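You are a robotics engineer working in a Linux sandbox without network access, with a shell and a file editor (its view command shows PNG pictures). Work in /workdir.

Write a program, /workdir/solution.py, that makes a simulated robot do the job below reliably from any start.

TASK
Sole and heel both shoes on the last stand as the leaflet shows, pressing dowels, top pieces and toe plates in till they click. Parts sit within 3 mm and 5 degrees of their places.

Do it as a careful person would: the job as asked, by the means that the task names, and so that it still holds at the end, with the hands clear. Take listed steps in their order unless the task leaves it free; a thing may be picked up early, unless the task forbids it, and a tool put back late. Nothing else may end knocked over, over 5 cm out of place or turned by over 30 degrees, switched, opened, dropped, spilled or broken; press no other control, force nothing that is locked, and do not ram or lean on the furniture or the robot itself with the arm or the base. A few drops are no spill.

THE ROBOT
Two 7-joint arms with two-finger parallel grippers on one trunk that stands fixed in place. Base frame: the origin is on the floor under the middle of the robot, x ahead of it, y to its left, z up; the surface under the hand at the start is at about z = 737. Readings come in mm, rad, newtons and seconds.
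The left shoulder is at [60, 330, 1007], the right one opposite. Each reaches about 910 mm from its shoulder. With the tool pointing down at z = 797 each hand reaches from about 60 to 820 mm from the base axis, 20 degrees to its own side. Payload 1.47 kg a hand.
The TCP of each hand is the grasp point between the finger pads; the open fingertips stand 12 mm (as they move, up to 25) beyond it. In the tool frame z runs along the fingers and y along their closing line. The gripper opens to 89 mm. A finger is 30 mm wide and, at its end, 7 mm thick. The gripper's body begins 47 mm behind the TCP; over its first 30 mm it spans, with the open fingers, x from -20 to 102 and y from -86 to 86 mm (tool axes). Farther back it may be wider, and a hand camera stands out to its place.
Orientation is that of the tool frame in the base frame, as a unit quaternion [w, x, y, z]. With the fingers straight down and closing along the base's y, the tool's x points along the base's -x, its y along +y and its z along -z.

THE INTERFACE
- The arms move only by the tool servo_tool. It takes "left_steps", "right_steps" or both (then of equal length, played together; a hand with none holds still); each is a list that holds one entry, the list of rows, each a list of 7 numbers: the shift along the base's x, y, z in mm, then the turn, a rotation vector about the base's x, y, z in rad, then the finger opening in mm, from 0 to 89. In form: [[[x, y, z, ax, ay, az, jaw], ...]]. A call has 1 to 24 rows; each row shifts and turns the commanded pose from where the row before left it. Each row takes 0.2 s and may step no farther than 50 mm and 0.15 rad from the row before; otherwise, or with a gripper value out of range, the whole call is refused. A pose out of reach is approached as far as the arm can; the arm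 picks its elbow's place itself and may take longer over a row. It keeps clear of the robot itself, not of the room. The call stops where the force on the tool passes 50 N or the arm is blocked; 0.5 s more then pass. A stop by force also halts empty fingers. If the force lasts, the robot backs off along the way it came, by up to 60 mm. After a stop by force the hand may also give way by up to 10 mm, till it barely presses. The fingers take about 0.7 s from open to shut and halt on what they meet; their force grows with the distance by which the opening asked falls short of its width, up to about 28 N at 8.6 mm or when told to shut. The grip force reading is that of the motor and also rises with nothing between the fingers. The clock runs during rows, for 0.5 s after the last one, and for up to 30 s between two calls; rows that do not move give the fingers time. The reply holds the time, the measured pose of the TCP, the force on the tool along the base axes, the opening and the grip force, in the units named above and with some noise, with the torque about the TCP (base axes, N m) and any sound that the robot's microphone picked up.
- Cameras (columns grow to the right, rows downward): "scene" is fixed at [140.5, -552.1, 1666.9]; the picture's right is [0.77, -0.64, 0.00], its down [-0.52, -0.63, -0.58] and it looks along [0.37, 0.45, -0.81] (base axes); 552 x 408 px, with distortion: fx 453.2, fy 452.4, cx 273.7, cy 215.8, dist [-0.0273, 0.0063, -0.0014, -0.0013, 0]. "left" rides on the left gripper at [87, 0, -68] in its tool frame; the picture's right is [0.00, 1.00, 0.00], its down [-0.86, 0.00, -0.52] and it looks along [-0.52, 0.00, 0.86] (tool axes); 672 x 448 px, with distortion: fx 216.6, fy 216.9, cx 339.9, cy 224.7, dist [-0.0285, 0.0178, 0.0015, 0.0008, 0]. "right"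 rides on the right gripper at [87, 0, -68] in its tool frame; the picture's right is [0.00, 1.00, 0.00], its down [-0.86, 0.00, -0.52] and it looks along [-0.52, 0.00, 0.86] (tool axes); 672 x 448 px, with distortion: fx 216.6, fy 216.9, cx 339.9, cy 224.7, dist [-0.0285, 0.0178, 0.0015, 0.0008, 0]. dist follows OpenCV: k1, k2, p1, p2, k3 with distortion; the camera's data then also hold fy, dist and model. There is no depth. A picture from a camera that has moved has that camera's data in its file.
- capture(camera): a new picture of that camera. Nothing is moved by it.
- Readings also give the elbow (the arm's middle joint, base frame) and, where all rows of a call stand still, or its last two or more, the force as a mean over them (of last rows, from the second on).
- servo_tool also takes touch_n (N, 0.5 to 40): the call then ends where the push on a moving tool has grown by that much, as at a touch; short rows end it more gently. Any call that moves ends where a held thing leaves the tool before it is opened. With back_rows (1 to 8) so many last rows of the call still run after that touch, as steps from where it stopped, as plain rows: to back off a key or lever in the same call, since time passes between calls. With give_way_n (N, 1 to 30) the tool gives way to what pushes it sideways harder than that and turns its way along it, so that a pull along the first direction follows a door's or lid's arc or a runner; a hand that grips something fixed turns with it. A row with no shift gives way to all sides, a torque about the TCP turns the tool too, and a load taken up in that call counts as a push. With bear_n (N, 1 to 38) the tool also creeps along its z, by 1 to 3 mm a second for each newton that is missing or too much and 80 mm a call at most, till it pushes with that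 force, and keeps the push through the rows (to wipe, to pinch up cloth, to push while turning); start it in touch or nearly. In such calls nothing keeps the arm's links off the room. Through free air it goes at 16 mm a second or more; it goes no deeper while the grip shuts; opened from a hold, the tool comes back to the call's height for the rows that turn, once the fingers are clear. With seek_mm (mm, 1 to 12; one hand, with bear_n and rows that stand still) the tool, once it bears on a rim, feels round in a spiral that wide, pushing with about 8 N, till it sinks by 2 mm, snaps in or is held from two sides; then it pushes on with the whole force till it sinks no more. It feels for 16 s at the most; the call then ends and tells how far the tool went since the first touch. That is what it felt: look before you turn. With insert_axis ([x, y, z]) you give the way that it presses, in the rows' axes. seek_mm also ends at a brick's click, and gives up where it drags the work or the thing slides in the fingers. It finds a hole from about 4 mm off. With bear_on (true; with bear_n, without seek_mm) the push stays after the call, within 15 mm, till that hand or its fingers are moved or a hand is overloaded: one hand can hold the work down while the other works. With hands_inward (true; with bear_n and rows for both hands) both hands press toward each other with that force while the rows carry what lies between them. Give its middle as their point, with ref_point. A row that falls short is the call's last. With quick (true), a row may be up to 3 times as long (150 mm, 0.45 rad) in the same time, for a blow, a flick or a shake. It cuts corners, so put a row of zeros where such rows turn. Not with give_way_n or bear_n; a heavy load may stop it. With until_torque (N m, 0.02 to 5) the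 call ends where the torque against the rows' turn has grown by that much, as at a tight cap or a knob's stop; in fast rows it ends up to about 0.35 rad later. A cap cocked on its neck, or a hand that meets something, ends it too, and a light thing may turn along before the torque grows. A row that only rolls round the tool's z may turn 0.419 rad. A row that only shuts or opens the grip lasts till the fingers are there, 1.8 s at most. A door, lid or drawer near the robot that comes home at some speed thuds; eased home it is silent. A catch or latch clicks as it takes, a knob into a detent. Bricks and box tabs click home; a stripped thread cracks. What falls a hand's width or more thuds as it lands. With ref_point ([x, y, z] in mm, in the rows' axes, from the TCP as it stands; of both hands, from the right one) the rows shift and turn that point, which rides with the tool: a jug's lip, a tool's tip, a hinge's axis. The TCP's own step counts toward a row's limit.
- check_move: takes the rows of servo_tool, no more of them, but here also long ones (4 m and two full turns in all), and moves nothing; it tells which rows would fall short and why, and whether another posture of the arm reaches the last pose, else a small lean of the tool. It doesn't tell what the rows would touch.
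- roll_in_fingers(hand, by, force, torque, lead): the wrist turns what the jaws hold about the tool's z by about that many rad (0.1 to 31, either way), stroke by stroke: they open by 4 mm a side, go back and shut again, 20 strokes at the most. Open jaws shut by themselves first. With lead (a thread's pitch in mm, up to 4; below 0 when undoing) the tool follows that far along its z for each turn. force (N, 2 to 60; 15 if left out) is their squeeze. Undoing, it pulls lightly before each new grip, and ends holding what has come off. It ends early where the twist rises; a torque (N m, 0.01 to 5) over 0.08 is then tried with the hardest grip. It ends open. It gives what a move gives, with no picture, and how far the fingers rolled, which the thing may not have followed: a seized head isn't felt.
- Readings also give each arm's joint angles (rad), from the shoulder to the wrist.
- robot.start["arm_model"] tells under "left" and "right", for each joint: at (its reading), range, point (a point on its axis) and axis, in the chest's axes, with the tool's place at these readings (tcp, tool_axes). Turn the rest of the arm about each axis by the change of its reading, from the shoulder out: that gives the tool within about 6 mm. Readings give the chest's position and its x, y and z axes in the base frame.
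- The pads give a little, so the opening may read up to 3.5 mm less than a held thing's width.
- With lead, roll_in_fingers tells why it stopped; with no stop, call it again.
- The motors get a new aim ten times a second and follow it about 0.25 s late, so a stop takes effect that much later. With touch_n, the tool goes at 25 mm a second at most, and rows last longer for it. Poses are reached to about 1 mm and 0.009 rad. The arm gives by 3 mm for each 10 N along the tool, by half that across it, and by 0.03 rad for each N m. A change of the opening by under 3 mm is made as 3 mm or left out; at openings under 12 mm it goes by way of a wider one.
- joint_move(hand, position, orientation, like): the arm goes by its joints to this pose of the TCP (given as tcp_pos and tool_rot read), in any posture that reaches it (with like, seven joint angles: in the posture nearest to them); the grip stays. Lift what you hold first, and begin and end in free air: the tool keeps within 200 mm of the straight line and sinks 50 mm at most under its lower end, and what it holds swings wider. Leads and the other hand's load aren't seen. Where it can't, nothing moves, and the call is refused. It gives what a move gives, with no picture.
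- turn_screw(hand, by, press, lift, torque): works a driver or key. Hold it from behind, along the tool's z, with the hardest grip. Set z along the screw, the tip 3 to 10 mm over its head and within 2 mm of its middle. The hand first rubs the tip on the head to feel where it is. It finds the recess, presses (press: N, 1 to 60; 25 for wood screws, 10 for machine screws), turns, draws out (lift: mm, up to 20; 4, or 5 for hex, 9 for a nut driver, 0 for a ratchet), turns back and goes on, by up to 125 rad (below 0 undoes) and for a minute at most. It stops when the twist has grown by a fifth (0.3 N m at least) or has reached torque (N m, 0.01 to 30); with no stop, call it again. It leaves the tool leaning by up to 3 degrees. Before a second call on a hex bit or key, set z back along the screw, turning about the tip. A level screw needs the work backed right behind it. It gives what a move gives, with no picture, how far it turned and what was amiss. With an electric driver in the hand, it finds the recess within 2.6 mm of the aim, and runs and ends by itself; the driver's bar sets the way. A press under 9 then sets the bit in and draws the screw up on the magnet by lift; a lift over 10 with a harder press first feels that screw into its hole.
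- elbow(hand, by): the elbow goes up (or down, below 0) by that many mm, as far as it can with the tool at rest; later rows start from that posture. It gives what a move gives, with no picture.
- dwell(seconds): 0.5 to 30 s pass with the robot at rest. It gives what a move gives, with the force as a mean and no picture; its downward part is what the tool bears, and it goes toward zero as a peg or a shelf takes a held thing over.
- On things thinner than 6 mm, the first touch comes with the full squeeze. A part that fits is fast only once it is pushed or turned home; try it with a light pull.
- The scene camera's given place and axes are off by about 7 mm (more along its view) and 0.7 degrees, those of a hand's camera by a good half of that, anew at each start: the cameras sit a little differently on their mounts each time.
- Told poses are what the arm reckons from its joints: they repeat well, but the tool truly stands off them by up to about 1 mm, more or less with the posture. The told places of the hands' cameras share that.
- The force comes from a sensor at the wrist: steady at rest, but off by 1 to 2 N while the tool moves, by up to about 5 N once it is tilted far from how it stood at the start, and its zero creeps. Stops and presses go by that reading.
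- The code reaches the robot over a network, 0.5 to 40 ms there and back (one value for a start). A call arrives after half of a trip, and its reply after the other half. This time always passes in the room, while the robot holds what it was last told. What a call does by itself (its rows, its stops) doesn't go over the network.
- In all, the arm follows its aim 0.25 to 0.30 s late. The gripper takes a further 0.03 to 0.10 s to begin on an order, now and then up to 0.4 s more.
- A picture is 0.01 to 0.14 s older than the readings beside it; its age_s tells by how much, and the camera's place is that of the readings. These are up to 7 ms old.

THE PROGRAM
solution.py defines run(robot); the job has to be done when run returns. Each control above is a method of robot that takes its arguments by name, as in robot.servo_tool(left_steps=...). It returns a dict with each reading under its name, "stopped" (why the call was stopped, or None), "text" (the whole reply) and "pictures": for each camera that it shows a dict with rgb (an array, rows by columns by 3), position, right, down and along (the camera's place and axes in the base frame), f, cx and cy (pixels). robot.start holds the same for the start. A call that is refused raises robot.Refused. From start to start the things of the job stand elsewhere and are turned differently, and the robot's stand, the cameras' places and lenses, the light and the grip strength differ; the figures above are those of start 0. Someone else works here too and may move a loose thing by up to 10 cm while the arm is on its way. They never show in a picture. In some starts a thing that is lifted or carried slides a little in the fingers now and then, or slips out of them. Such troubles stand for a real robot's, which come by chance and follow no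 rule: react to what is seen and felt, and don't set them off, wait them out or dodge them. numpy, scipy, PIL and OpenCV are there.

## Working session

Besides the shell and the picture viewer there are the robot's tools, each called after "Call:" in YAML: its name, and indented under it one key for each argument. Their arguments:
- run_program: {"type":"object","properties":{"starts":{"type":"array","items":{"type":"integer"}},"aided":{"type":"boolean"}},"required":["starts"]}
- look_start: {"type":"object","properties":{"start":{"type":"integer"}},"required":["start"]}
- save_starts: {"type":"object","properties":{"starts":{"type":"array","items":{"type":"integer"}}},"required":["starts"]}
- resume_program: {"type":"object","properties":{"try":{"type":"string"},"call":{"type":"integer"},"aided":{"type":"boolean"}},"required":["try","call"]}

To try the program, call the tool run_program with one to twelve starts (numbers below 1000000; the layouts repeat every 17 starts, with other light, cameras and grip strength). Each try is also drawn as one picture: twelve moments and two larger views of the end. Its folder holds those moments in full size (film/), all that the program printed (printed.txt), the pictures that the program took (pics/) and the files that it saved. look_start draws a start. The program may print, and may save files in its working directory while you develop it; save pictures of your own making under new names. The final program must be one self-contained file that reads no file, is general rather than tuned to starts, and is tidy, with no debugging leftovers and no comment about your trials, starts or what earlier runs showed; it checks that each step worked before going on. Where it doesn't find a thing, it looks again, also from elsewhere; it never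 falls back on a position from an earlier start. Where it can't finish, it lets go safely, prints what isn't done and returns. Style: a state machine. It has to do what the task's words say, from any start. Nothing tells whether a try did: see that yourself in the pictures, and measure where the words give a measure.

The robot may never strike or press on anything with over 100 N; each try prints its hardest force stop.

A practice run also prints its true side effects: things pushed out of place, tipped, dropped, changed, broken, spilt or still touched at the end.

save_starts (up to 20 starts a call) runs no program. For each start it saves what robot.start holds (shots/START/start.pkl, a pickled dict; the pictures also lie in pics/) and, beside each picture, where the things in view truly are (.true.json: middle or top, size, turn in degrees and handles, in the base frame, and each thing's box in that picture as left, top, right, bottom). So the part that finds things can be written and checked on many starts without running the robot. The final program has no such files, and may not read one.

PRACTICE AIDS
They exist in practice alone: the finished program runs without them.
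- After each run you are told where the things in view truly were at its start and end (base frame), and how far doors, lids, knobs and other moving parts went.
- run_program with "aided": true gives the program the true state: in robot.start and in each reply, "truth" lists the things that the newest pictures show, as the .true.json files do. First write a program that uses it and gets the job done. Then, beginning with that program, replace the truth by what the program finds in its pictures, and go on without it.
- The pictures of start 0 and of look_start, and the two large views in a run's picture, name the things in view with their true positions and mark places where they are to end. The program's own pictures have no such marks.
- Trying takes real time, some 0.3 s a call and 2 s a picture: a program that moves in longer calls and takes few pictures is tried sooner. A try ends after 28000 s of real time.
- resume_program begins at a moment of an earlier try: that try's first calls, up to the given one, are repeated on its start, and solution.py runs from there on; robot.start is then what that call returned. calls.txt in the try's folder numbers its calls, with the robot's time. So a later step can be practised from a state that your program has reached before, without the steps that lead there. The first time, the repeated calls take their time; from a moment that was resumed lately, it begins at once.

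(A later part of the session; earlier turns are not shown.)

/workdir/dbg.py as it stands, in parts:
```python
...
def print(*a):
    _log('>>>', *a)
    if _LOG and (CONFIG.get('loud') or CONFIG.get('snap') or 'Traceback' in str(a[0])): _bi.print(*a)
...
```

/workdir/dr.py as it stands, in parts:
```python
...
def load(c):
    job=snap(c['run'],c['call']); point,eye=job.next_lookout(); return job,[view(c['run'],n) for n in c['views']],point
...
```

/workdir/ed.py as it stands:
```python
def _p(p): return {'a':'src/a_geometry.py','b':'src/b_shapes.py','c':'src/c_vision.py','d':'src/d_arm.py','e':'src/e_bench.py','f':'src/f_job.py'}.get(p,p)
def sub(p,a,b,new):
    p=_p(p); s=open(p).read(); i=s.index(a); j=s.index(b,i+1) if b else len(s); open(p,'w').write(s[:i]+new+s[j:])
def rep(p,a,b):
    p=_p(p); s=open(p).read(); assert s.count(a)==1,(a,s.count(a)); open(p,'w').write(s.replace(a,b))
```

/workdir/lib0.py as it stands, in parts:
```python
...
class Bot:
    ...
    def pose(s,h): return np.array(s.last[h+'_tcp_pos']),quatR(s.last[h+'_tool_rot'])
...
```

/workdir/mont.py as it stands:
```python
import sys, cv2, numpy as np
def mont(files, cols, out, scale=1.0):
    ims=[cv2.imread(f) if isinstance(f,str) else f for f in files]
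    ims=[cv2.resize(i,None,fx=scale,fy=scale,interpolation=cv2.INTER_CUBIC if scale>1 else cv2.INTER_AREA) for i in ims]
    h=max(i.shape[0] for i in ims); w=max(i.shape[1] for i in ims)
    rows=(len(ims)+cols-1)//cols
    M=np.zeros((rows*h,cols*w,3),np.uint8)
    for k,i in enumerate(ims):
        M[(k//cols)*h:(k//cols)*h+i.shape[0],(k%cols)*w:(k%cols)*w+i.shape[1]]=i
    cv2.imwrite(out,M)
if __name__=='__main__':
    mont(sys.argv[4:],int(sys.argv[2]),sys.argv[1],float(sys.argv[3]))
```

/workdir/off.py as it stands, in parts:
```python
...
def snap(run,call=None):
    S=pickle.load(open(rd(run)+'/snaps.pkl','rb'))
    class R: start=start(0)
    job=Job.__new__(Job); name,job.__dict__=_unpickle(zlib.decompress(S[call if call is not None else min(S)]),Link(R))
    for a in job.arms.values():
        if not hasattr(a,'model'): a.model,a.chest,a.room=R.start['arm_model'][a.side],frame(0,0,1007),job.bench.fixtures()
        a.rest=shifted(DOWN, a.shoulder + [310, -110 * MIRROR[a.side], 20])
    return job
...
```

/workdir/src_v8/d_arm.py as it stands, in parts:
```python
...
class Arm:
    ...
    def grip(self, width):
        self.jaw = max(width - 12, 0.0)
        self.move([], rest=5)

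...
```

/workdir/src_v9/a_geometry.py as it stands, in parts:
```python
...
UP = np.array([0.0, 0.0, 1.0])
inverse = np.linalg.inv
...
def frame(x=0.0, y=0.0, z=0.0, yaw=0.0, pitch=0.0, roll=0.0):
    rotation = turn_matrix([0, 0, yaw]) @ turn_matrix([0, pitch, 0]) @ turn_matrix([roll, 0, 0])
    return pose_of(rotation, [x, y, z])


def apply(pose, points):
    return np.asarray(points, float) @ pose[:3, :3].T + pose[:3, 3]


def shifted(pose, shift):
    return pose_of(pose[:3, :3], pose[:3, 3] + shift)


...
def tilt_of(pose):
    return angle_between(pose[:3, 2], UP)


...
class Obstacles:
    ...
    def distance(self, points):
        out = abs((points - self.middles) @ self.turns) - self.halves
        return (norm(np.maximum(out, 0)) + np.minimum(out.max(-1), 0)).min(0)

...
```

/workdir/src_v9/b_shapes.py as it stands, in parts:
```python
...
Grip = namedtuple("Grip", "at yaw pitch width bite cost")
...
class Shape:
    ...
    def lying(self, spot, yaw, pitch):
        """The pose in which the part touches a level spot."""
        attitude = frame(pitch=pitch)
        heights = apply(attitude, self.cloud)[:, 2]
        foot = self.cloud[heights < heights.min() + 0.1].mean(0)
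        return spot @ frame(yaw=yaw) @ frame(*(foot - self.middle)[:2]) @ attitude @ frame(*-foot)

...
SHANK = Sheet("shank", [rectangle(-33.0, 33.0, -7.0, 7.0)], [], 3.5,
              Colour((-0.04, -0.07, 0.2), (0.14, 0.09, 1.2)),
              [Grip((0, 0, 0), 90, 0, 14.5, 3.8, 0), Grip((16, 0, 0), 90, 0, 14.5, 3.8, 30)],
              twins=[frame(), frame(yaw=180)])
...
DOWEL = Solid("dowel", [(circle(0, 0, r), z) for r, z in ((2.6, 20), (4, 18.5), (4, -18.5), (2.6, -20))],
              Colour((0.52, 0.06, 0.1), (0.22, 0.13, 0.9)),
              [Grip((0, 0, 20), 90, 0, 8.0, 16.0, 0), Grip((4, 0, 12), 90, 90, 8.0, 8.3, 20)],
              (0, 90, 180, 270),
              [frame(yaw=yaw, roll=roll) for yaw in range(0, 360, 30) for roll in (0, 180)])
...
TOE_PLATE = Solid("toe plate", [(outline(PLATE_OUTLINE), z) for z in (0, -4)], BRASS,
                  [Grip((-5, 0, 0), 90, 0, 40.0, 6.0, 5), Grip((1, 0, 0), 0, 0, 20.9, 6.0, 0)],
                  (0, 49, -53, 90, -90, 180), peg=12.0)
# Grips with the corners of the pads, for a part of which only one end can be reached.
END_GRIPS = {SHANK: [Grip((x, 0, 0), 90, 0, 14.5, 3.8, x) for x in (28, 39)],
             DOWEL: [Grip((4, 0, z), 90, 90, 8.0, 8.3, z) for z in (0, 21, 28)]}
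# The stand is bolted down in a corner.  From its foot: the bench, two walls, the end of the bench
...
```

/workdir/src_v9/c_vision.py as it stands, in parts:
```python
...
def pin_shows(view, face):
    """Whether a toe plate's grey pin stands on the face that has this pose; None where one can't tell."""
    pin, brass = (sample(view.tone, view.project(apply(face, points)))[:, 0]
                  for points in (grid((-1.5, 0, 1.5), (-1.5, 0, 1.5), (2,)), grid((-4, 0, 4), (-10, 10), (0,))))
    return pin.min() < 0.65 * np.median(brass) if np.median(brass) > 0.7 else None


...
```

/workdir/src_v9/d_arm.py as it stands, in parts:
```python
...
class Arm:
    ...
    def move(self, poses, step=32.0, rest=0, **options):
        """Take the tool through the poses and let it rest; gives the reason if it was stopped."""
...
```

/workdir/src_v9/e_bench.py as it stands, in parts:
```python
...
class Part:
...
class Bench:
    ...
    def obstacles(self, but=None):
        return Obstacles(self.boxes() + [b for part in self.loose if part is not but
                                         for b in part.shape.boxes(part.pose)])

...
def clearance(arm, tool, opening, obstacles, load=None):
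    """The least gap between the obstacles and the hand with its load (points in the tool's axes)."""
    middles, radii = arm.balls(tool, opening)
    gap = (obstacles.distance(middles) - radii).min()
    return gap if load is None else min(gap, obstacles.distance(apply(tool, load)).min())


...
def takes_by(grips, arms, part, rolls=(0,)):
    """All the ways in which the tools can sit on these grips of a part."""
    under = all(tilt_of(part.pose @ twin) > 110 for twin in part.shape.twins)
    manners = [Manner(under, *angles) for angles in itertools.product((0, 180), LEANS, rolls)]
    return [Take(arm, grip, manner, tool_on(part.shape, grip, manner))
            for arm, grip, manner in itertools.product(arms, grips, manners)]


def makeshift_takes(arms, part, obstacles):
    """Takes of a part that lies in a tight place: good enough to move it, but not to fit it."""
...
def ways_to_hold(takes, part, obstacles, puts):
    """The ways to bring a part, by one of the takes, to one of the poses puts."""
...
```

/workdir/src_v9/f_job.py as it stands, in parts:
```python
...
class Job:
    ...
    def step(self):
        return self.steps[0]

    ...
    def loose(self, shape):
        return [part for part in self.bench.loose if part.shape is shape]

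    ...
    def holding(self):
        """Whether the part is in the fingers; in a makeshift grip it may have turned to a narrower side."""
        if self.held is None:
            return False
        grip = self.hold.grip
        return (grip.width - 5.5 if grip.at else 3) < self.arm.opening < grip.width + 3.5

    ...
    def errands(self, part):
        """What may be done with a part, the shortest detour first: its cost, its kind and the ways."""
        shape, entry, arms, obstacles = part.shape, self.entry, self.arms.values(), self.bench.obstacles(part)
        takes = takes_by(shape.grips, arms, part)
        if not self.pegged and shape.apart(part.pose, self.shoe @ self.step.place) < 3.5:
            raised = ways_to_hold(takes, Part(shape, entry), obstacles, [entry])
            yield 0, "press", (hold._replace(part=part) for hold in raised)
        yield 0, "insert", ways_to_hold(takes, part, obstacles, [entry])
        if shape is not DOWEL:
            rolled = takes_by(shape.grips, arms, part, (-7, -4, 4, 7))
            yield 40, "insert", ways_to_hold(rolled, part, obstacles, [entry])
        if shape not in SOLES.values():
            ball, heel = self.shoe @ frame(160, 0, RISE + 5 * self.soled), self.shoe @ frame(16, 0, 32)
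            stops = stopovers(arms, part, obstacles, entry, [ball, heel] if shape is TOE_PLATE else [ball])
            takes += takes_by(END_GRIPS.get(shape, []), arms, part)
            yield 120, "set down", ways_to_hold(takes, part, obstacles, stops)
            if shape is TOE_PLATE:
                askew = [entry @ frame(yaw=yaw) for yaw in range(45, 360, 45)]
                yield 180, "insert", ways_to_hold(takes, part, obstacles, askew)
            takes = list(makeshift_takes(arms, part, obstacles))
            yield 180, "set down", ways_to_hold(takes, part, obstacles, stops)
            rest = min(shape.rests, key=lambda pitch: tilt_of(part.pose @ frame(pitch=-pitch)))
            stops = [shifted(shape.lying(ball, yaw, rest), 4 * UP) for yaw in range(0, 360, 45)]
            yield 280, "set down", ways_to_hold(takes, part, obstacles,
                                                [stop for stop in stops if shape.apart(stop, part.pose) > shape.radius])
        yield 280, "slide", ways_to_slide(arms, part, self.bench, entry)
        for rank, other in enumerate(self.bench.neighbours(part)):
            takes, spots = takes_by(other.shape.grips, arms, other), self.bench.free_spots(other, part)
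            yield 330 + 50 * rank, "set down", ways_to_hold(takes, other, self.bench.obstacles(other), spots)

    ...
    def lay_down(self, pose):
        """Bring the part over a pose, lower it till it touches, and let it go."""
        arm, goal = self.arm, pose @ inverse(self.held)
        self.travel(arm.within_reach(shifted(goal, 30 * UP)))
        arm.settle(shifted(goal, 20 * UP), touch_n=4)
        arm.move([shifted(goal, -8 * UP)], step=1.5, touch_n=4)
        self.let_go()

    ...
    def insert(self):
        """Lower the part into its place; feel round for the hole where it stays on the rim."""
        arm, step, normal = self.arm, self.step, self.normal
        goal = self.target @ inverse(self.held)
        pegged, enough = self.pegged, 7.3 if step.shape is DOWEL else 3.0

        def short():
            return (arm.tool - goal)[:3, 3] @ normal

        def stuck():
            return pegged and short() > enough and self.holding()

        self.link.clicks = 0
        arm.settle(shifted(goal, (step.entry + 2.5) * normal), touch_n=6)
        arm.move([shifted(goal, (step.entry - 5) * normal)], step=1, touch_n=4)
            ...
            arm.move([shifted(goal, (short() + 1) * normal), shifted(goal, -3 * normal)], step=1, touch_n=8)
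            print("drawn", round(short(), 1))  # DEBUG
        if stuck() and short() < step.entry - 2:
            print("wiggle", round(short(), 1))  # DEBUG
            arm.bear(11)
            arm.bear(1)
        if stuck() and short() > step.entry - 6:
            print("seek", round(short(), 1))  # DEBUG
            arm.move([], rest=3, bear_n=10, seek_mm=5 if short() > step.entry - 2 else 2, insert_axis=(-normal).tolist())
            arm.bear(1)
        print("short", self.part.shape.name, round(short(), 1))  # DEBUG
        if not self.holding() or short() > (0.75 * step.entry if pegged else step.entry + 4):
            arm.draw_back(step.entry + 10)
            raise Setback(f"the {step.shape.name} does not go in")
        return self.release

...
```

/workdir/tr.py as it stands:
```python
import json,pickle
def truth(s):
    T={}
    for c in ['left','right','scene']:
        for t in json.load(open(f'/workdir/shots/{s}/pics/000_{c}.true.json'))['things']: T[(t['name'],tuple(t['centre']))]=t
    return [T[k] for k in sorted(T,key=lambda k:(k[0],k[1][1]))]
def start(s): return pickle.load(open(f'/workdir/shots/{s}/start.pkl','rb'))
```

```bash
cd /workdir && cat t53.py; python3 off.py 2 1 051/62:89 97 133 153; cat src/c_vision.py | sed -n '/^def fit(/,/^def traced_guesses/p' | head -230
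```

```text
from off import *
import cProfile
run,call=sys.argv[1],int(sys.argv[2])
job=snap(run,call); S=job.bench.stand; print(ps(S))
for part in job.loose(job.step.shape):
    print('part',ps(inverse(S)@part.pose), (inverse(S)@part.pose)[:3,2])
    t=time.time()
    for detour,errand,holds in job.errands(part):
        H=sorted(holds,key=lambda h:h.cost); print(detour,errand,len(H),f'{time.time()-t:.0f}s',*[f'| {h.arm.side[0]} {h.cost:.0f} w{h.grip.width:.0f} {h.part.shape.name[:4]}{apply(inverse(S),h.part.shape.centre(h.put))[:2].round() if detour>300 else ""} {h.grip.at} {tuple(map(int,h.manner))} t{180-tilt_of(h.pick@h.tool):.0f}/{180-tilt_of(h.put@h.tool):.0f}' for h in H[:2]])
def fit(shape, views, guess, slack, reach=3.0, axes=np.eye(3)):
    """Fit a shape's pose to the edges in the views, starting up to reach mm off.

    slack tells how far the pose may be from the guess: three shifts and three turns, along the
    columns of axes.  The last view is taken as exact; the others may each be a little off.
    """
    size = 7 + 3 * (len(views) - 1)
    stiffness = 1 / np.r_[slack, 0.25, [0.4] * (size - 7)] ** 2
    state, pose, start = np.zeros(size), guess, shape.centre(guess)
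    for share in (1.0, 0.7, 0.45, 0.25, 0.0, 0.0):
        rows, misses, weights, widths, sights = [], [], [], [], []
        for i, view in enumerate(reversed(views)):
            own = slice(4 + 3 * i, 7 + 3 * i)
            placed = shifted(pose, state[own]) if i else pose
            pixels = np.clip(np.round(share * reach * view.scale(start)), 2, 24)
            points, found, normal, weight, in_sight = find_edges(view, shape, placed, pixels)
            points = apply(placed, points)
            at, slopes = edge_slopes(view, points, normal)
            row = np.zeros((len(points), size))
            row[:, :3] = slopes @ axes
            row[:, 3:6] = np.radians(np.cross(points - shape.centre(placed), slopes)) @ axes
            row[:, 6] = 1
            if i:
                row[:, own] = slopes
            rows.append(row)
            misses.append(((found - at) * normal).sum(1) - state[6])
            weights.append(weight)
            widths.append(np.full(len(points), 0.3 * pixels))
            sights.append(in_sight)
        rows, misses, weights, widths, sights = map(
            np.concatenate, (rows, misses, weights, widths, sights))
        step = np.zeros(size)
        for _ in range(4):
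            trust = weights / (1 + ((misses - rows @ step) / widths) ** 2) / np.maximum(widths, 0.8) ** 2
            step = np.linalg.solve(rows.T @ (rows * trust[:, None]) + np.diag(stiffness),
                                   rows.T @ (trust * misses) - stiffness * state)
        state += step
        pose = shifted(turned(pose, axes @ step[3:6], shape.centre(pose)), axes @ step[:3])
    if shape is DOWEL:                    # its spin doesn't show
        pose = shifted(turned(guess, swing(guess[:3, 2], pose[:3, 2]), start), shape.centre(pose) - start)
    hits = np.minimum(weights / 0.3, 1) / (1 + ((misses - rows @ step) / 0.9) ** 4)
    return Sighting(pose, hits.sum() / (sights.sum() + 3), sights.mean())


def surest(sightings):
    """The first of the sightings that is about as good as the best, if there are any."""
    sightings = list(sightings)
    return next((s for s in sightings if all(s.quality > other.quality - 0.015 for other in sightings)), None)


def fit_held(shape, view, tool, held, bite, squash):
    """A part's pose in the tool's axes: as it was gripped, or else sunk in the fingers, or else slid anyhow."""
    pose = tool @ np.diag([1, squash, 1, 1]) @ held
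    axes, level = tool[:3, :3], frame(yaw=yaw_of(tool @ frame(yaw=90)))[:3, :3]
    firm = fit(shape, [view], pose, [0.15, 0.05, 0.15, 0.2, 0.2, 0.6], 1.5, axes)
    sunk = surest(fit(shape, [view], shifted(pose, -depth * UP), [0.1, 0.15, 1.5, 1, 0.2, 0.6], 3, level)
                  for depth in (1, 3, 5))
    slid = surest(fit(shape, [view], shifted(pose, axes @ shift), [4, 0.3, 1.5, 1, 6, 3], 7, axes)
                  for shift in ((0, 0, 0), (0, 0, 3), (-5, 0, 2), (5, 0, 2)))
    if shape.centre(sunk.pose)[2] < shape.centre(pose)[2] - 0.75 * bite:
        sunk = slid
    best = max(sunk.quality, slid.quality)
    seen = firm if firm.quality > best - 0.12 else sunk if sunk.quality > best - 0.06 else slid
    return seen._replace(pose=inverse(tool) @ seen.pose @ inverse(pose) @ tool @ held)


def pin_shows(view, face):
    """Whether a toe plate's grey pin stands on the face that has this pose; None where one can't tell."""
    pin, brass = (sample(view.tone, view.project(apply(face, points)))[:, 0]
                  for points in (grid((-1.5, 0, 1.5), (-1.5, 0, 1.5), (2,)), grid((-4, 0, 4), (-10, 10), (0,))))
    return pin.min() < 0.65 * np.median(brass) if np.median(brass) > 0.7 else None


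def holes_show(view, face):
    """Whether a top piece's two dark holes lie in the face that has this pose."""
    middles = np.concatenate([grid(x + np.arange(-3, 4), np.arange(-3, 4), (0,)) for x in DOWEL_HOLES])
    rings = (middles[:, None] + radius * COMPASS @ np.eye(2, 3) for radius in (2, 7))
    inside, outside = (sample(view.tone, view.project(apply(face, ring)))[..., 2] for ring in rings)
    return (np.percentile(outside, 25, 1) - inside.mean(1)).reshape(2, -1).max(1).min() > 0.18


def way_up(shape, views, pose):
    """The pose, or the same turned over, by the marks that a part has on its underside."""
    face = pose if apply(inverse(pose), views[-1].pose[:3, 3])[2] > 0 else pose @ shape.overturn
    facing = [view for view in views if angle_between(apply(inverse(face), view.pose[:3, 3]), UP) < 60]
    if shape is TOP_PIECE and facing:
        return face @ shape.overturn if any(holes_show(view, face) for view in facing) else face
    pins = [pin_shows(view, face) for view in facing if shape is TOE_PLATE]
    return face if False in pins else face @ shape.overturn if True in pins else pose


def fit_resting(shape, views, guess, reach):
    """Fit a loose part; it is taken to rest on something level unless the views say otherwise."""
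    seen = fit(shape, views, guess, [6, 6, 6, 6, 6, 8], reach)
    tilt, hinge = tilt_of(seen.pose), unit(np.cross(UP, seen.pose[:3, 2]))
    rest = abs(min(shape.rests, key=lambda pitch: tilt_of(seen.pose @ frame(pitch=-pitch))))
    doubt = 0.02 if isinstance(shape, Sheet) else 0.2 if abs(rest - tilt) < 14 else 0.1
    if abs(rest - tilt) < 30:
        resting = fit(shape, views, turned(seen.pose, (rest - tilt) * hinge, shape.centre(seen.pose)),
                      [6, 6, 6, 0.15, 8 if rest % 180 else 0.15, 8], 2,
                      np.column_stack([hinge, np.cross(UP, hinge), UP]))
        if resting.quality > seen.quality - doubt:
            seen = resting
    return seen._replace(pose=way_up(shape, views, seen.pose))


def leaflet_guess(views, level):
    """The pose in which the leaflet, leaning back on the bench, best covers what is white."""
    spots = grid(np.arange(300, 1200, 20), np.arange(-700, 701, 20), (level + 5,))
    rim, normal = along_loop(LEAFLET.loops[0], 45, 0)
    fields = [cv2.blur((likeness(view.tone, LEAFLET.colour) - 0.3) * view.clear, (7, 7)) for view in views]
    choices = []
    for yaw in range(-70, 71, 5):
        pose, score = frame(yaw=yaw, pitch=LEAFLET_LEAN), 0
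        for (view, field), way in itertools.product(zip(views, fields), (-1, 1)):
            points = apply(pose, np.c_[rim + way * 18 * normal, np.zeros(len(rim))])
            score = score - way * sample(field, view.project(spots[:, None] + points)).sum(1)
        choices.append((score.max(), shifted(pose, spots[score.argmax()])))
    return max(choices, key=lambda choice: choice[0])[1]


def sheet_guesses(shape, view, plane, radius, yaws, count):
    """The best places for a sheet's upper face in a plane, within radius of its origin."""
    cell = max(1.0, shape.radius / 40, radius / 130)
    half = int(shape.radius / cell) + 5
    span = int(radius / cell) + half
    y, x = np.mgrid[-span:span + 1, -span:span + 1] * cell
    uv = view.project(apply(plane, np.dstack([x, y, 0 * x])))
    field = sample((likeness(view.tone, shape.colour) - 0.5) * view.clear, uv)
    scores = []
    for yaw in yaws:
        spin = turn_matrix([0, 0, yaw])[:2, :2]
        mask = np.zeros((2 * half + 1,) * 2, np.uint8)
        for loops, value in ((shape.loops, 1), (shape.holes, 0)):
            for loop in loops:
                corners = ((loop - shape.middle[:2]) @ spin.T / cell + half) * 16
                cv2.fillPoly(mask, [corners.round().astype(np.int32)], value, shift=4)
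        ring = cv2.dilate(mask, np.ones((7, 7), np.uint8)) - mask
        band = mask - cv2.erode(mask, None, iterations=int(20 / cell))
        template = np.float32(band / band.sum() - ring / ring.sum())
        scores.append(cv2.matchTemplate(field, template, cv2.TM_CCORR))
    which, score = np.argmax(scores, 0), np.max(scores, 0)
    guesses = []
    while len(guesses) < count and score.max() > 0.12:
        row, column = np.unravel_index(np.argmax(score), score.shape)
        x, y = (np.array([column, row]) - span + half) * cell
        middle = frame(*-shape.middle - shape.thick / 2 * UP)
        guesses.append(plane @ frame(x, y, 0, yaws[which[row, column]]) @ middle)
        cv2.circle(score, (int(column), int(row)), int((10 + shape.radius / 8) / cell), 0, -1)
    return guesses


def patches(shape, view):
    """Where the lines of sight through the patches of the shape's colour and size meet the bench."""
    mask = np.uint8((likeness(view.tone, shape.colour._replace(sheens=())) > 0.4) & (view.clear > 0))
    _, _, stats, middles = cv2.connectedComponentsWithStats(mask)
    eye, points = view.pose[:3, 3], []
    for area, middle in zip(stats[1:, cv2.CC_STAT_AREA], middles[1:]):
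        if area >= 10:
            way = 800 * view.rays(middle)
            share = view.obstacles.free_share(eye, (eye + way)[None])[0]
            if 0.05 < share < 1 and 35 < area / view.scale(eye + share * way) ** 2 < 1500:
                points.append(eye + share * way)
    return points


def solid_spots(shape, views):
    """Where a solid may be: where its patches meet in the two views, or just over the bench."""
    eyes = np.array([view.pose[:3, 3] for view in views])
    points = [patches(shape, view) for view in views]
    spots = []
    for pair in itertools.product(*points):
        rays = unit(np.array(pair) - eyes)
        lengths = np.linalg.lstsq(rays.T * [1, -1], eyes[1] - eyes[0], rcond=None)[0]
        ends = eyes + lengths[:, None] * rays
        if norm(ends[0] - ends[1]) < 6 and 0 < (ends - pair)[:, 2].max() < 50:
            spots.append(ends.mean(0))
    for eye, hits in zip(eyes, points):
        for point, height in itertools.product(hits, (6, 14)):
            spot = point + (eye - point) * height / max(eye[2] - point[2], 50)
            if all(norm(spot - other) > 4 for other in spots):
                spots.append(spot)
    return spots


def cover(shape, views, pose):
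    """How well a solid at this pose covers a patch of its colour, and no more."""
    score = 0.0
    for view in views:
        points, normal, _ = shape.contour(view, pose)
        at = view.project(apply(pose, points))
        inside, outside = likeness(sample(view.tone, np.stack([at - 1.5 * normal, at + 2 * normal])),
                                   shape.colour)
        shown = view.shows(apply(pose, points))
        score += ((inside - outside) * shown).sum() / (shown.sum() + 3)
    return score / len(views)


def solid_guesses(shape, views, spot):
    """The likeliest poses of a solid round a spot, one for each way in which it can rest."""
    choices = [[frame(*spot - sunk * UP) for sunk in (0, 5, 10)] if shape is DOWEL and not pitch else
               [frame(*spot, yaw, pitch) @ frame(*-shape.middle) for yaw in range(0, 360, 15)]
               for pitch in shape.rests if pitch < 180]
    best = [max(poses, key=lambda pose: cover(shape, views, pose)) for poses in choices]
    return [pose for pose in best if cover(shape, views, pose) > 0.15]


class Traces:
    """The edges in a view that have a shape's colour on one side and that no known thing explains."""

    def __init__(self, shape, view, known, obstacles):
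        self.view = view = copy.deepcopy(view)
        eye, size = view.pose[:3, 3], view.clear.shape
        for part in known:
            walls = apply(part.pose, part.shape.walls())
            view.hide(walls[obstacles.free_share(eye, walls[:, 0] + UP) == 1])
        self.clear = cv2.erode(view.clear, None, borderValue=0)
        ways = 800 * view.rays(np.mgrid[1.5:size[1]:4, 1.5:size[0]:4].T)
        shares = [obstacles.free_share(eye, eye + row) for row in ways]
        self.depth = 800 * cv2.resize(np.array(shares), size[::-1], interpolation=cv2.INTER_NEAREST)
        y, x = np.mgrid[-5:6, -5:6]
        like, steps, insides = np.sqrt(likeness(view.tone, shape.colour)), [], []
        for cos, sin in COMPASS:
            across, along = x * cos + y * sin, y * cos - x * sin
            kernel = across * np.exp(-across ** 2 / 1.6 - along ** 2 / 14)
            steps.append(norm(cv2.filter2D(view.rgb, -1, 2 * kernel / abs(kernel).sum())))
            insides.append(np.roll(like, (round(2 * sin), round(2 * cos)), (0, 1)))
        steps = np.maximum(steps - np.roll(steps, 4, 0) - 2, 0)
        self.edges = insides * steps / (steps + 8) * self.clear
        self.fields = {width: np.array([cv2.GaussianBlur(cv2.dilate(edges, np.ones((width, width))), (0, 0), width / 3)
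```

View /workdir/v/a.png

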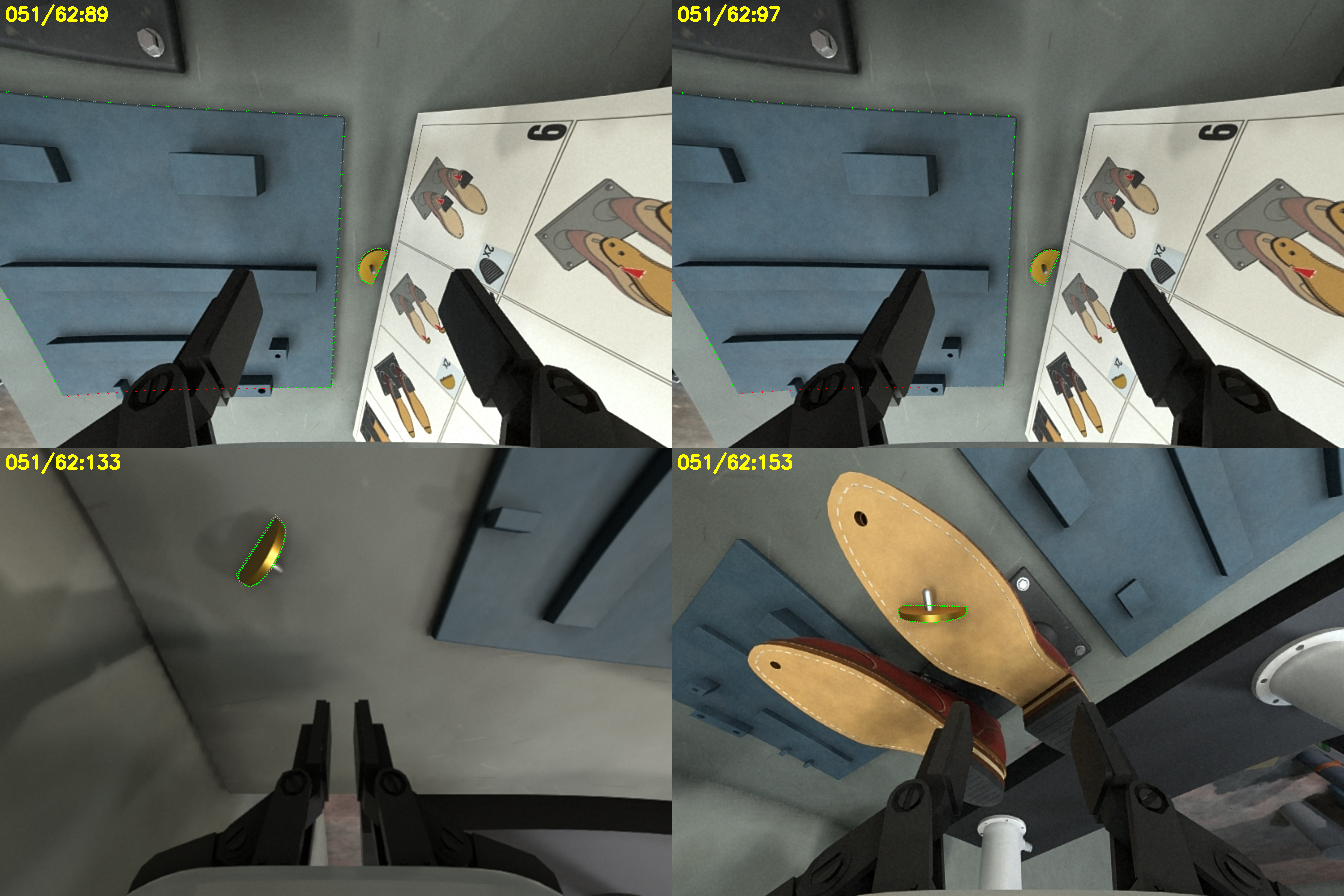

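```bash
cd /workdir && python3 - <<'E'
import pickle
S=pickle.load(open('runs/051_start62/snaps.pkl','rb')); print(sorted(S)[-90:])
E
(python3 t53.py 051/62 707 | cut -c1-260 &) ; python3 t53.py 051/62 773 | cut -c1-260; sleep 45
```

```text
[335, 338, 343, 349, 350, 357, 358, 361, 369, 373, 374, 380, 381, 384, 389, 397, 398, 403, 404, 407, 419, 424, 425, 432, 433, 436, 442, 451, 452, 456, 457, 463, 471, 486, 487, 491, 492, 498, 503, 507, 509, 514, 526, 534, 536, 541, 545, 561, 565, 571, 582, 586, 591, 600, 606, 612, 620, 625, 629, 633, 637, 643, 660, 694, 707, 716, 723, 727, 729, 734, 739, 742, 746, 750, 754, 767, 773, 777, 781, 794, 798, 802, 813, 817, 821, 825, 837, 841, 845, 859]
>>> [340.8  -27.12 861.84] yaw -3.3 tilt 0.0
>>> part [ 280.89 -265.24 -125.59] yaw 164.6 tilt 180.0 [ 0. -0. -1.]
>>> 0 insert 0 0s
>>> 40 insert 0 1s
>>> 120 set down 0 9s
>>> 180 insert 0 9s
>>> 180 set down 0 22s
>>> 280 set down 0 22s
>>> 280 slide 0 24s
>>> part [ 135.42  552.96 -113.64] yaw -130.2 tilt 53.1 [0.57 0.56 0.6 ]
>>> 0 insert 0 0s
>>> 40 insert 0 1s
>>> 120 set down 0 8s
>>> 180 insert 2 8s | l 205 w40 toe  (-5, 0, 0) (0, 0, 48, 0) t6/48 | l 214 w40 toe  (-5, 0, 0) (0, 0, 56, 0) t4/56
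>>> 180 set down 0 20s
>>> 280 set down 6 20s | l 129 w40 toe  None (0, 0, 0, 0) t1/3 | l 133 w40 toe  None (0, 0, 0, 0) t0/3
>>> 280 slide 214 27s | l 47 w0 toe  None (0, 0, 0, 0) t0/0 | l 51 w0 toe  None (0, 0, 0, 0) t0/0
>>> [340.8  -27.12 861.84] yaw -3.3 tilt 0.0
>>> part [ 280.89 -265.24 -125.59] yaw 164.6 tilt 180.0 [ 0. -0. -1.]
>>> 0 insert 0 0s
>>> 40 insert 0 1s
>>> 120 set down 0 8s
>>> 180 insert 0 9s
>>> 180 set down 0 22s
>>> 280 set down 0 22s
>>> 280 slide 0 24s
>>> part [154.93 -55.17  29.17] yaw -133.7 tilt 90.0 [ 0.71 -0.7  -0.  ]
>>> 0 insert 0 0s
>>> 40 insert 0 0s
>>> 120 set down 0 7s
>>> 180 insert 0 7s
>>> 180 set down 0 19s
>>> 280 set down 12 19s | r 55 w40 toe  None (0, 0, 0, 0) t0/0 | r 55 w40 toe  None (0, 0, 0, 0) t0/0
>>> 280 slide 869 33s | r 90 w0 toe  None (0, 0, 0, 0) t0/0 | r 93 w0 toe  None (0, 0, 0, 0) t0/0
```

```bash
cd /workdir && cat mc.py; tail -30 mc.out | cut -c1-200; cat > t74.py <<'E'
from off import *
job=snap('051/62',707); S=job.bench.stand
part=job.loose(job.step.shape)[0]
print(ps(job.bench.leaflet), apply(inverse(job.bench.leaflet),part.centre))
for dz in (0,1.5):
    p=Part(part.shape,shifted(part.pose,dz*UP)); ob=job.bench.obstacles(part)
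    print('gap',ob.distance(apply(p.pose,p.shape.cloud)+3*UP).min())
    T=list(makeshift_takes([job.arms['right']],p,ob))
    for t in T: 
        tool=p.pose@t.tool
        print(dz,round(t.grip.cost),round(t.grip.width),ps(tool),[round(clearance(t.arm,shifted(tool,2.5*UP),j,ob),1) for j in (t.grip.width,t.grip.width+6,t.grip.width+13)])
E
python3 t74.py
```

```text
# random lying parts: is there a plan?
from t20 import *
import off
from multiprocessing import Pool
from collections import Counter
def one(a):
    step,flip,k=a; rng=np.random.default_rng(k); job=mk(k%17); all_=leaflet_steps(); b=job.bench; off._log=lambda *a:None
    for st in all_[:step]:
        p=min(job.loose(st.shape),key=lambda p:abs(p.centre[1]+MIRROR[st.side]*400)); b.loose.remove(p); p.pose=shoe_on(b.stand,st.side)@st.place; b.fitted.append(p)
    job.steps=all_[step:]; shape=job.step.shape; job.use=lambda a:None
    src=min(job.loose(shape),key=lambda p:abs(p.centre[1]+MIRROR[job.step.side]*400)); b.loose=[p for p in b.loose if p.shape is not shape]; ob=b.obstacles()
    a,c=src.centre,shape.centre(job.entry)
    for _ in range(500):
        xy=(a+(c-a)*rng.uniform(0,0.85))[:2]+rng.normal(0,25,2)
        pose=frame(*xy,b.level+shape.thick/2 if shape is not DOWEL else b.level+4,rng.uniform(0,360),90 if shape is DOWEL else 180*flip)@frame(*-shape.middle)
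        cloud=shape.cloud if shape is not DOWEL else grid((-4,0,4),(-4,0,4),np.arange(-20,21,5))
        poses=[shifted(pose,z*UP) for z in (0,8,10,18)[:3 if shape in (SHANK,DOWEL) else 4] if ob.distance(apply(pose,cloud)+z*UP).min()>-0.7]
        if poses and np.mean(ob.free_share(shape.centre(poses[0])+70*UP,apply(poses[0],cloud))==1)>(0.3 if shape is DOWEL else 0.6): break
    b.loose.append(Part(shape,poses[0])); t=time.time()
    try: job.plan(); r=job.errand+('' if job.hold.grip.at else '*')
    except Setback: r='NONE'
    return r,apply(inverse(b.stand),shape.centre(poses[0])).round(),k%17,time.time()-t
if __name__=='__main__':
    for arg in sys.argv[2:]:
        step,flip=int(arg.rstrip('f')),arg.endswith('f')
        with Pool(2) as p: R=p.map(one,[(step+k%2,flip,k) for k in range(int(sys.argv[1]))],1)
        print(arg,Counter(r[0] for r in R),'time',np.percentile([r[3] for r in R],[50,100]).round(1),*[f'L{r[2]}{r[1]}' for r in R if r[0]=='NONE'])
>>> 2f Counter({'set down*': 14, 'set down': 6, 'NONE': 4}) time [25.1 39.5] L4[ 189.  102. -114.] L6[ 151.  135. -114.] L2[ 144. -273. -114.] L4[  98. -218. -114.]
>>> 16f Counter({'set down*': 13, 'set down': 11}) time [24.  83.3]
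>>> 5 Counter({'insert': 10, 'set down': 9, 'NONE': 4, 'set down*': 1}) time [168.5 743.3] L16[ 123. -224. -112.] L1[  73. -132. -112.] L2[  51.  375. -112.] L4[ 105.  127. -112.]
>>> 0 Counter({'insert': 14, 'set down*': 5, 'set down': 4, 'NONE': 1}) time [ 56.1 197.2] L6[  67.  209. -115.]
>>> 2 Counter({'insert': 10, 'set down*': 10, 'NONE': 3, 'set down': 1}) time [31.3 74.9] L6[ 151.  135. -114.] L13[  67. -113. -112.] L4[  98. -218. -114.]
>>> 16 Counter({'insert': 24}) time [ 0.7 32.8]
>>> [ 615.54 -375.37  743.22] yaw -5.2 tilt 60.0 [-12.58  66.52  11.57]
>>> gap 1.402374872838027
>>> 0 57 40 [ 600.34 -304.67  758.45] yaw 156.0 tilt 176.3 [np.float64(-1.5), np.float64(-1.1), np.float64(-1.5)]
>>> 0 98 36 [ 602.27 -315.19  757.28] yaw -156.7 tilt 173.9 [np.float64(-4.7), np.float64(-4.4), np.float64(-4.7)]
>>> 0 95 40 [ 615.49 -309.41  757.16] yaw -7.4 tilt 174.2 [np.float64(-5.7), np.float64(-5.7), np.float64(-5.7)]
>>> gap 1.8746958859528755
>>> 1.5 47 40 [ 600.6  -304.    760.75] yaw 158.4 tilt 176.2 [np.float64(-0.2), np.float64(0.3), np.float64(-0.2)]
>>> 1.5 47 40 [ 599.98 -304.03  759.62] yaw 156.5 tilt 177.6 [np.float64(-0.6), np.float64(-0.1), np.float64(-0.6)]
>>> 1.5 72 40 [ 597.03 -302.42  758.46] yaw -26.6 tilt 170.4 [np.float64(-2.7), np.float64(-2.7), np.float64(-2.7)]
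>>> 1.5 73 40 [ 597.26 -302.64  758.42] yaw -26.2 tilt 170.2 [np.float64(-2.8), np.float64(-2.8), np.float64(-2.8)]
>>> 1.5 88 37 [ 599.31 -314.17  758.2 ] yaw -159.8 tilt 169.6 [np.float64(-3.9), np.float64(-3.4), np.float64(-3.9)]
```

```bash
cd /workdir && python3 - <<'E'
from ed import *
rep('f','''        pegged, enough = self.pegged, 7.3 if step.shape is DOWEL else 3.0

        def short():''','''
        def short():''')
rep('f','''            return pegged and short() > enough and self.holding()''','''            return self.pegged and short() > 3 and self.holding()''')
rep('f','''            arm.move([], rest=3, bear_n=10, seek_mm=5 if short() > step.entry - 2 else 2, insert_axis=(-normal).tolist())
''','''            reach = 5 if short() > step.entry - 2 else 2
            arm.move([], rest=3, bear_n=10, seek_mm=reach, insert_axis=(-normal).tolist())
''')
rep('f','''(0.75 * step.entry if pegged else step.entry + 4)''','''(0.75 * step.entry if self.pegged else step.entry + 4)''')
rep('f','''            takes += takes_by(END_GRIPS.get(shape, []), arms, part)
''','''            if shape is not TOE_PLATE or tilt_of(part.pose) > 110:
                takes += takes_by(END_GRIPS.get(shape, []), arms, part)
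''')
rep('f','''            takes = list(makeshift_takes(arms, part, obstacles))
            yield 180, "set down", ways_to_hold(takes, part, obstacles, stops)
            rest = min(shape.rests, key=lambda pitch: tilt_of(part.pose @ frame(pitch=-pitch)))
            stops = [shifted(shape.lying(ball, yaw, rest), 4 * UP) for yaw in range(0, 360, 45)]
            yield 280, "set down", ways_to_hold(takes, part, obstacles,
''','''            makeshifts = list(makeshift_takes(arms, part, obstacles))
            yield 180, "set down", ways_to_hold(makeshifts, part, obstacles, stops)
            rest = min((49, -53, 180) if shape is TOE_PLATE else shape.rests,
                       key=lambda pitch: tilt_of(part.pose @ frame(pitch=-pitch)))
            stops = [shifted(shape.lying(ball, yaw, rest), 4 * UP) for yaw in range(0, 360, 45)]
            yield 280, "set down", ways_to_hold(takes + makeshifts, part, obstacles,
''')
rep('b','''# Grips with the corners of the pads, for a part of which only one end can be reached.
END_GRIPS = {SHANK: [Grip((x, 0, 0), 90, 0, 14.5, 3.8, x) for x in (28, 39)],
             DOWEL: [Grip((4, 0, z), 90, 90, 8.0, 8.3, z) for z in (0, 21, 28)]}''','''# Grips for a part of which only one end, or the pin, can be reached.
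END_GRIPS = {SHANK: [Grip((x, 0, 0), 90, 0, 14.5, 3.8, x) for x in (28, 39)],
             DOWEL: [Grip((4, 0, z), 90, 90, 8.0, 8.3, z) for z in (0, 21, 28)],
             TOE_PLATE: [Grip((0, 0, -12), yaw, 0, 5.0, 9.0, 20) for yaw in range(0, 180, 45)]}''')
rep('c','''    pins = [pin_shows(view, face) for view in facing if shape is TOE_PLATE]''','''    pins = [pin_shows(view, face) for view in facing if shape is TOE_PLATE and tilt_of(face) < 75]''')
E
grep -n "def holding" -A7 src/f_job.py
(python3 t53.py 051/62 707 | cut -c1-260 >o1.txt &) ; python3 t53.py 051/62 773 | cut -c1-260; sleep 8; cat o1.txt
```

```text
104:    def holding(self):
105-        """Whether the part is in the fingers; in a makeshift grip it may have turned to a narrower side."""
106-        if self.held is None:
107-            return False
108-        grip = self.hold.grip
109-        return (grip.width - 5.5 if grip.at else 3) < self.arm.opening < grip.width + 3.5
110-
111-    def times_failed(self, hold):
>>> [340.8  -27.12 861.84] yaw -3.3 tilt 0.0
>>> part [ 280.89 -265.24 -125.59] yaw 164.6 tilt 180.0 [ 0. -0. -1.]
>>> 0 insert 0 0s
>>> 40 insert 0 1s
>>> 120 set down 0 9s
>>> 180 insert 0 9s
>>> 180 set down 0 24s
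>>> 280 set down 20 25s | r 134 w5 toe  (0, 0, -12) (1, 0, -32, 0) t32/32 | r 138 w5 toe  (0, 0, -12) (1, 180, 32, 0) t32/32
>>> 280 slide 0 27s
>>> part [154.93 -55.17  29.17] yaw -133.7 tilt 90.0 [ 0.71 -0.7  -0.  ]
>>> 0 insert 0 0s
>>> 40 insert 0 0s
>>> 120 set down 0 8s
>>> 180 insert 0 8s
>>> 180 set down 0 21s
>>> 280 set down 0 21s
>>> 280 slide 869 35s | r 90 w0 toe  None (0, 0, 0, 0) t0/0 | r 93 w0 toe  None (0, 0, 0, 0) t0/0
>>> [340.8  -27.12 861.84] yaw -3.3 tilt 0.0
>>> part [ 280.89 -265.24 -125.59] yaw 164.6 tilt 180.0 [ 0. -0. -1.]
>>> 0 insert 0 0s
>>> 40 insert 0 1s
>>> 120 set down 0 9s
>>> 180 insert 0 10s
>>> 180 set down 0 24s
>>> 280 set down 32 26s | r 85 w5 toe  (0, 0, -12) (1, 0, -16, 0) t16/16 | r 86 w5 toe  (0, 0, -12) (1, 180, 16, 0) t16/16
>>> 280 slide 0 28s
>>> part [ 135.42  552.96 -113.64] yaw -130.2 tilt 53.1 [0.57 0.56 0.6 ]
>>> 0 insert 0 0s
>>> 40 insert 0 1s
>>> 120 set down 0 8s
>>> 180 insert 2 9s | l 205 w40 toe  (-5, 0, 0) (0, 0, 48, 0) t6/48 | l 214 w40 toe  (-5, 0, 0) (0, 0, 56, 0) t4/56
>>> 180 set down 0 21s
>>> 280 set down 8 22s | l 129 w40 toe  None (0, 0, 0, 0) t1/3 | l 133 w40 toe  None (0, 0, 0, 0) t0/3
>>> 280 slide 214 28s | l 47 w0 toe  None (0, 0, 0, 0) t0/0 | l 51 w0 toe  None (0, 0, 0, 0) t0/0
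```

```bash
cd /workdir && python3 - <<'E'
from ed import *
rep('f','''shape.lying(ball, yaw, rest), 4 * UP)''','''shape.lying(ball, yaw, rest), 8 * UP)''')
rep('f','''        arm.move([shifted(goal, -8 * UP)], step=1.5, touch_n=4)''','''        arm.move([shifted(goal, -11 * UP)], step=1.5, touch_n=4)''')
rep('f','''        return (grip.width - 5.5 if grip.at else 3) < self.arm.opening < grip.width + 3.5''','''        return max(grip.width - 5.5 if grip.at else 0, 2.5) < self.arm.opening < grip.width + 3.5''')
E
(python3 t53.py 051/62 727 | cut -c1-260 >o1.txt &) ; python3 t53.py 051/62 773 | cut -c1-260 | tail -8; sleep 8; tail -8 o1.txt; cat build.py; grep -n "cap\b\|'cap'" dbg.py | head
```

```text
>>> part [154.93 -55.17  29.17] yaw -133.7 tilt 90.0 [ 0.71 -0.7  -0.  ]
>>> 0 insert 0 0s
>>> 40 insert 0 0s
>>> 120 set down 0 7s
>>> 180 insert 0 7s
>>> 180 set down 0 20s
>>> 280 set down 9 20s | r 69 w40 toe  None (0, 0, 0, 0) t0/37 | r 69 w40 toe  None (0, 0, 0, 0) t0/37
>>> 280 slide 869 34s | r 90 w0 toe  None (0, 0, 0, 0) t0/0 | r 93 w0 toe  None (0, 0, 0, 0) t0/0
>>> part [ 163.14  553.57 -114.8 ] yaw 111.9 tilt 89.7 [1.   0.07 0.01]
>>> 0 insert 0 0s
>>> 40 insert 0 0s
>>> 120 set down 0 6s
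>>> 180 insert 0 6s
>>> 180 set down 0 18s
>>> 280 set down 4 18s | l 132 w40 toe  None (0, 0, 0, 0) t0/37 | l 132 w40 toe  None (0, 0, 0, 0) t0/37
>>> 280 slide 0 19s
"""build.py clean | build.py "dict(...)" [run call] [extra.py]"""
import sys,glob,pickle,base64
src=''.join(open(f).read() for f in sorted(glob.glob('/workdir/src/*.py')))
if sys.argv[1]!='clean':
    cfg=eval(sys.argv[1]); rest=sys.argv[2:]; extra=''
    if rest and rest[-1].endswith('.py'): extra=open(rest.pop()).read()
    if rest:
        S=pickle.load(open(glob.glob(f'/workdir/runs/{rest[0]}*/snaps.pkl')[0],'rb')); cfg['call']=int(rest[1]); import tr; cfg['models']=tr.start(0)['arm_model']; cfg['snap']=base64.b64encode(S[cfg['call']]).decode()
    src+=f'\nCONFIG={cfg!r}\n'+open('/workdir/dbg.py').read()+extra
if sys.argv[1]=='clean': src=''.join(l for l in src.splitlines(True) if not l.rstrip().endswith('# DEBUG'))
compile(src,'solution.py','exec'); open('/workdir/solution.py','w').write(src); print(len(src.splitlines()),'lines')
85:        if name == 'find' and (20 - len(self.steps) >= CONFIG.get('stop', 99) or _S['calls'] > CONFIG.get('cap', 850)): return None
```

```bash
cd /workdir && python3 build.py "dict(state='plan', cap=1300)" 051_start62 727
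```

```text
2389 lines
```

Call:
resume_program:
  try: "051_start62"
  call: 727

```text
start 62: the program ran to its end; ended at 2020 s after 230 calls; force stops 0; side effects: none; picture: runs/052_start62/film.png
truly, at the start (base frame, mm): steel shank middle [347.0, -461.0, 758.0], turned -2.0 degrees; cork filler middle [416.0, -400.0, 758.0], turned -2.0 degrees; leather sole middle [419.0, -213.0, 766.0], turned -2.0 degrees; dark heel lift middle [315.0, -310.0, 759.0], turned -2.0 degrees; pale heel lift middle [515.0, -316.0, 759.0], turned -2.0 degrees; dark heel lift middle [415.0, -313.0, 759.0], turned -2.0 degrees; steel shank middle [537.0, 383.0, 758.0], turned -11.0 degrees; cork filler middle [591.0, 309.0, 758.0], turned -11.0 degrees; leather sole middle [553.0, 126.0, 766.0], turned -11.0 degrees; dark heel lift middle [473.0, 243.0, 759.0], turned -11.0 degrees; pale heel lift middle [669.0, 205.0, 759.0], turned -11.0 degrees; dark heel lift middle [571.0, 224.0, 759.0], turned -11.0 degrees; heel dowel middle [439.0, -462.0, 767.0], turned -2.0 degrees; heel dowel middle [484.0, -463.0, 767.0], turned -2.0 degrees; rubber top piece middle [312.0, -398.0, 760.0], turned -2.0 degrees; toe plate middle [580.0, -249.0, 746.0], turned 140.0 degrees
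truly, at the end (base frame, mm): leather sole middle [439.0, -93.0, 872.0], turned -3.0 degrees; dark heel lift middle [358.0, 31.0, 882.0], turned -3.0 degrees; pale heel lift middle [352.0, -88.0, 876.0], turned -4.0 degrees; dark heel lift middle [352.0, -88.0, 870.0], turned -3.0 degrees; leather sole middle [446.0, 27.0, 872.0], turned -3.0 degrees; dark heel lift middle [352.0, -88.0, 882.0], turned -3.0 degrees; pale heel lift middle [358.0, 32.0, 876.0], turned -3.0 degrees; dark heel lift middle [358.0, 32.0, 870.0], turned -3.0 degrees; rubber top piece middle [351.0, -88.0, 890.0], turned -4.0 degrees; toe plate middle [547.0, -104.0, 878.0], turned -5.0 degrees; rubber top piece middle [358.0, 32.0, 890.0], turned -3.0 degrees; toe plate middle [555.0, 24.0, 878.0], turned -4.0 degrees; parts board middle [416.0, -321.0, 754.0], turned -92.0 degrees; wax tin middle [272.0, -639.0, 751.0], turned -93.0 degrees; cream jar middle [307.0, -722.0, 762.0], turned -93.0 degrees; leaflet middle [712.0, -384.0, 871.0], turned -95.0 degrees
HOLD r 85 5 (1, 0, -16, 0) via set down
HOLD r 137 40 (1, 180, 48, 0) via set down
Setback: the toe plate is not where it was
HOLD r 146 40 (1, 0, -56, 0) via set down
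HOLD r 101 40 (0, 180, 32, 0) 
short toe plate 2.6
seen 0.94 [ 0.31 -0.88  2.64] [-0.05 -0.09 -1.57]
before 1.5
pressed 1 26 0.2
HOLD l 113 40 (0, 0, 0, 0) via set down
HOLD l 149 40 (1, 180, 48, 0) via set down
Setback: the fingers do not get round the part
HOLD l 76 5 (1, 0, 0, 0) via set down
tight
Setback: the toe plate is not where it was
HOLD l 154 40 (1, 0, -48, 0) via set down
HOLD l 93 40 (0, 0, -8, 0) 
short toe plate 2.2
seen 0.9 [0.35 0.36 2.25] [-0.    0.05 -0.61]
before 1.5
pressed 1 26 -0.6
calls 957 pics 34 real 1771
```

```bash
cd /workdir && ls runs | sed 's/_start.*//' | uniq -c | awk '$1>3{printf "%s(%s) ",$2,$1}'; echo; for r in 034 039 043 051; do ./ds.py $r 150 -a 2>/dev/null | grep -v '^{' ; done | awk '/^#/{h=$0; next} {if(h){print h; h=""} print}' | head -120
```

```text
009(8) 010(4) 013(5) 020(8) 021(9) 028(10) 034(10) 036(8) 038(8) 039(12) 043(12) 044(4) 046(10) 051(12) 
# 034_start17
  0 shank R #0
  1 shank L #67
  2 cork filler L #88
  3 cork filler R #110
  4 dowel R #131
  5 dowel R #164
  6 dowel L #190
  7 dowel L #221
  8 sole L #243
  9 sole R #269
  10 dark lift R #292
  11 dark lift L #316
  12 pale lift L #339
  13 pale lift R #360
  14 dark lift R #387
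  15 dark lift L #410
  16 top piece L #436 !SLIP S
  17 top piece R #480
  18 toe plate R #505
  19 toe plate L #536
# 034_start18
  0 shank R #0
  1 shank L #68
  2 cork filler L #96
  3 cork filler R #119
  4 dowel R #145
  5 dowel R #174
  6 dowel L #199
  7 dowel L #231
  8 sole L #256
  9 sole R #278 !nothome
  10 dark lift R #346 !badly
  11 dark lift L #373
  12 pale lift L #395
  13 pale lift R #418
  14 dark lift R #444
  15 dark lift L #473
  16 top piece L #497
  17 top piece R #526
  18 toe plate R #550 !notround
  19 toe plate L #587
# 034_start22
  0 shank R #0
  1 shank L #69
  2 cork filler L #90
  3 cork filler R #111
  4 dowel R #133
  5 dowel R #158
  6 dowel L #188
  7 dowel L #220
  8 sole L #245
  9 sole R #270
  10 dark lift R #296
  11 dark lift L #318 !SLIP S
  12 pale lift L #355
  13 pale lift R #377
  14 dark lift R #400
  15 dark lift L #423
  16 top piece L #450 S
  17 top piece R #476
  18 toe plate R #502
  19 toe plate L #535
# 034_start23
  0 shank R #0 S
  1 shank L #72
  2 cork filler L #94
  3 cork filler R #116
  4 dowel R #139
  5 dowel R #167
  6 dowel L #189
  7 dowel L #215
  8 sole L #241
  9 sole R #263
  10 dark lift R #284
  11 dark lift L #308
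  12 pale lift L #329
  13 pale lift R #350
  14 dark lift R #376
  15 dark lift L #401
  16 top piece L #422
  17 top piece R #449
  18 toe plate R #474
  19 toe plate L #511 !NOWAY S via-set S6 S
# 034_start24
  0 shank R #0
  1 shank L #63
  2 cork filler L #83
  3 cork filler R #106
  4 dowel R #126
  5 dowel R #154
  6 dowel L #175
  7 dowel L #199
  8 sole L #221
  9 sole R #243
  10 dark lift R #269
  11 dark lift L #293
  12 pale lift L #315
  13 pale lift R #339
  14 dark lift R #366
  15 dark lift L #386
  16 top piece L #410
  17 top piece R #435
  18 toe plate R #462
  19 toe plate L #490
# 034_start25
  0 shank R #0 S
  1 shank L #74
  2 cork filler L #99
  3 cork filler R #118
  4 dowel R #139
  5 dowel R #162
  6 dowel L #192
  7 dowel L #215
  8 sole L #242 !nothome
  9 sole R #301
  10 dark lift R #323
  11 dark lift L #344
  12 pale lift L #365
  13 pale lift R #389
```

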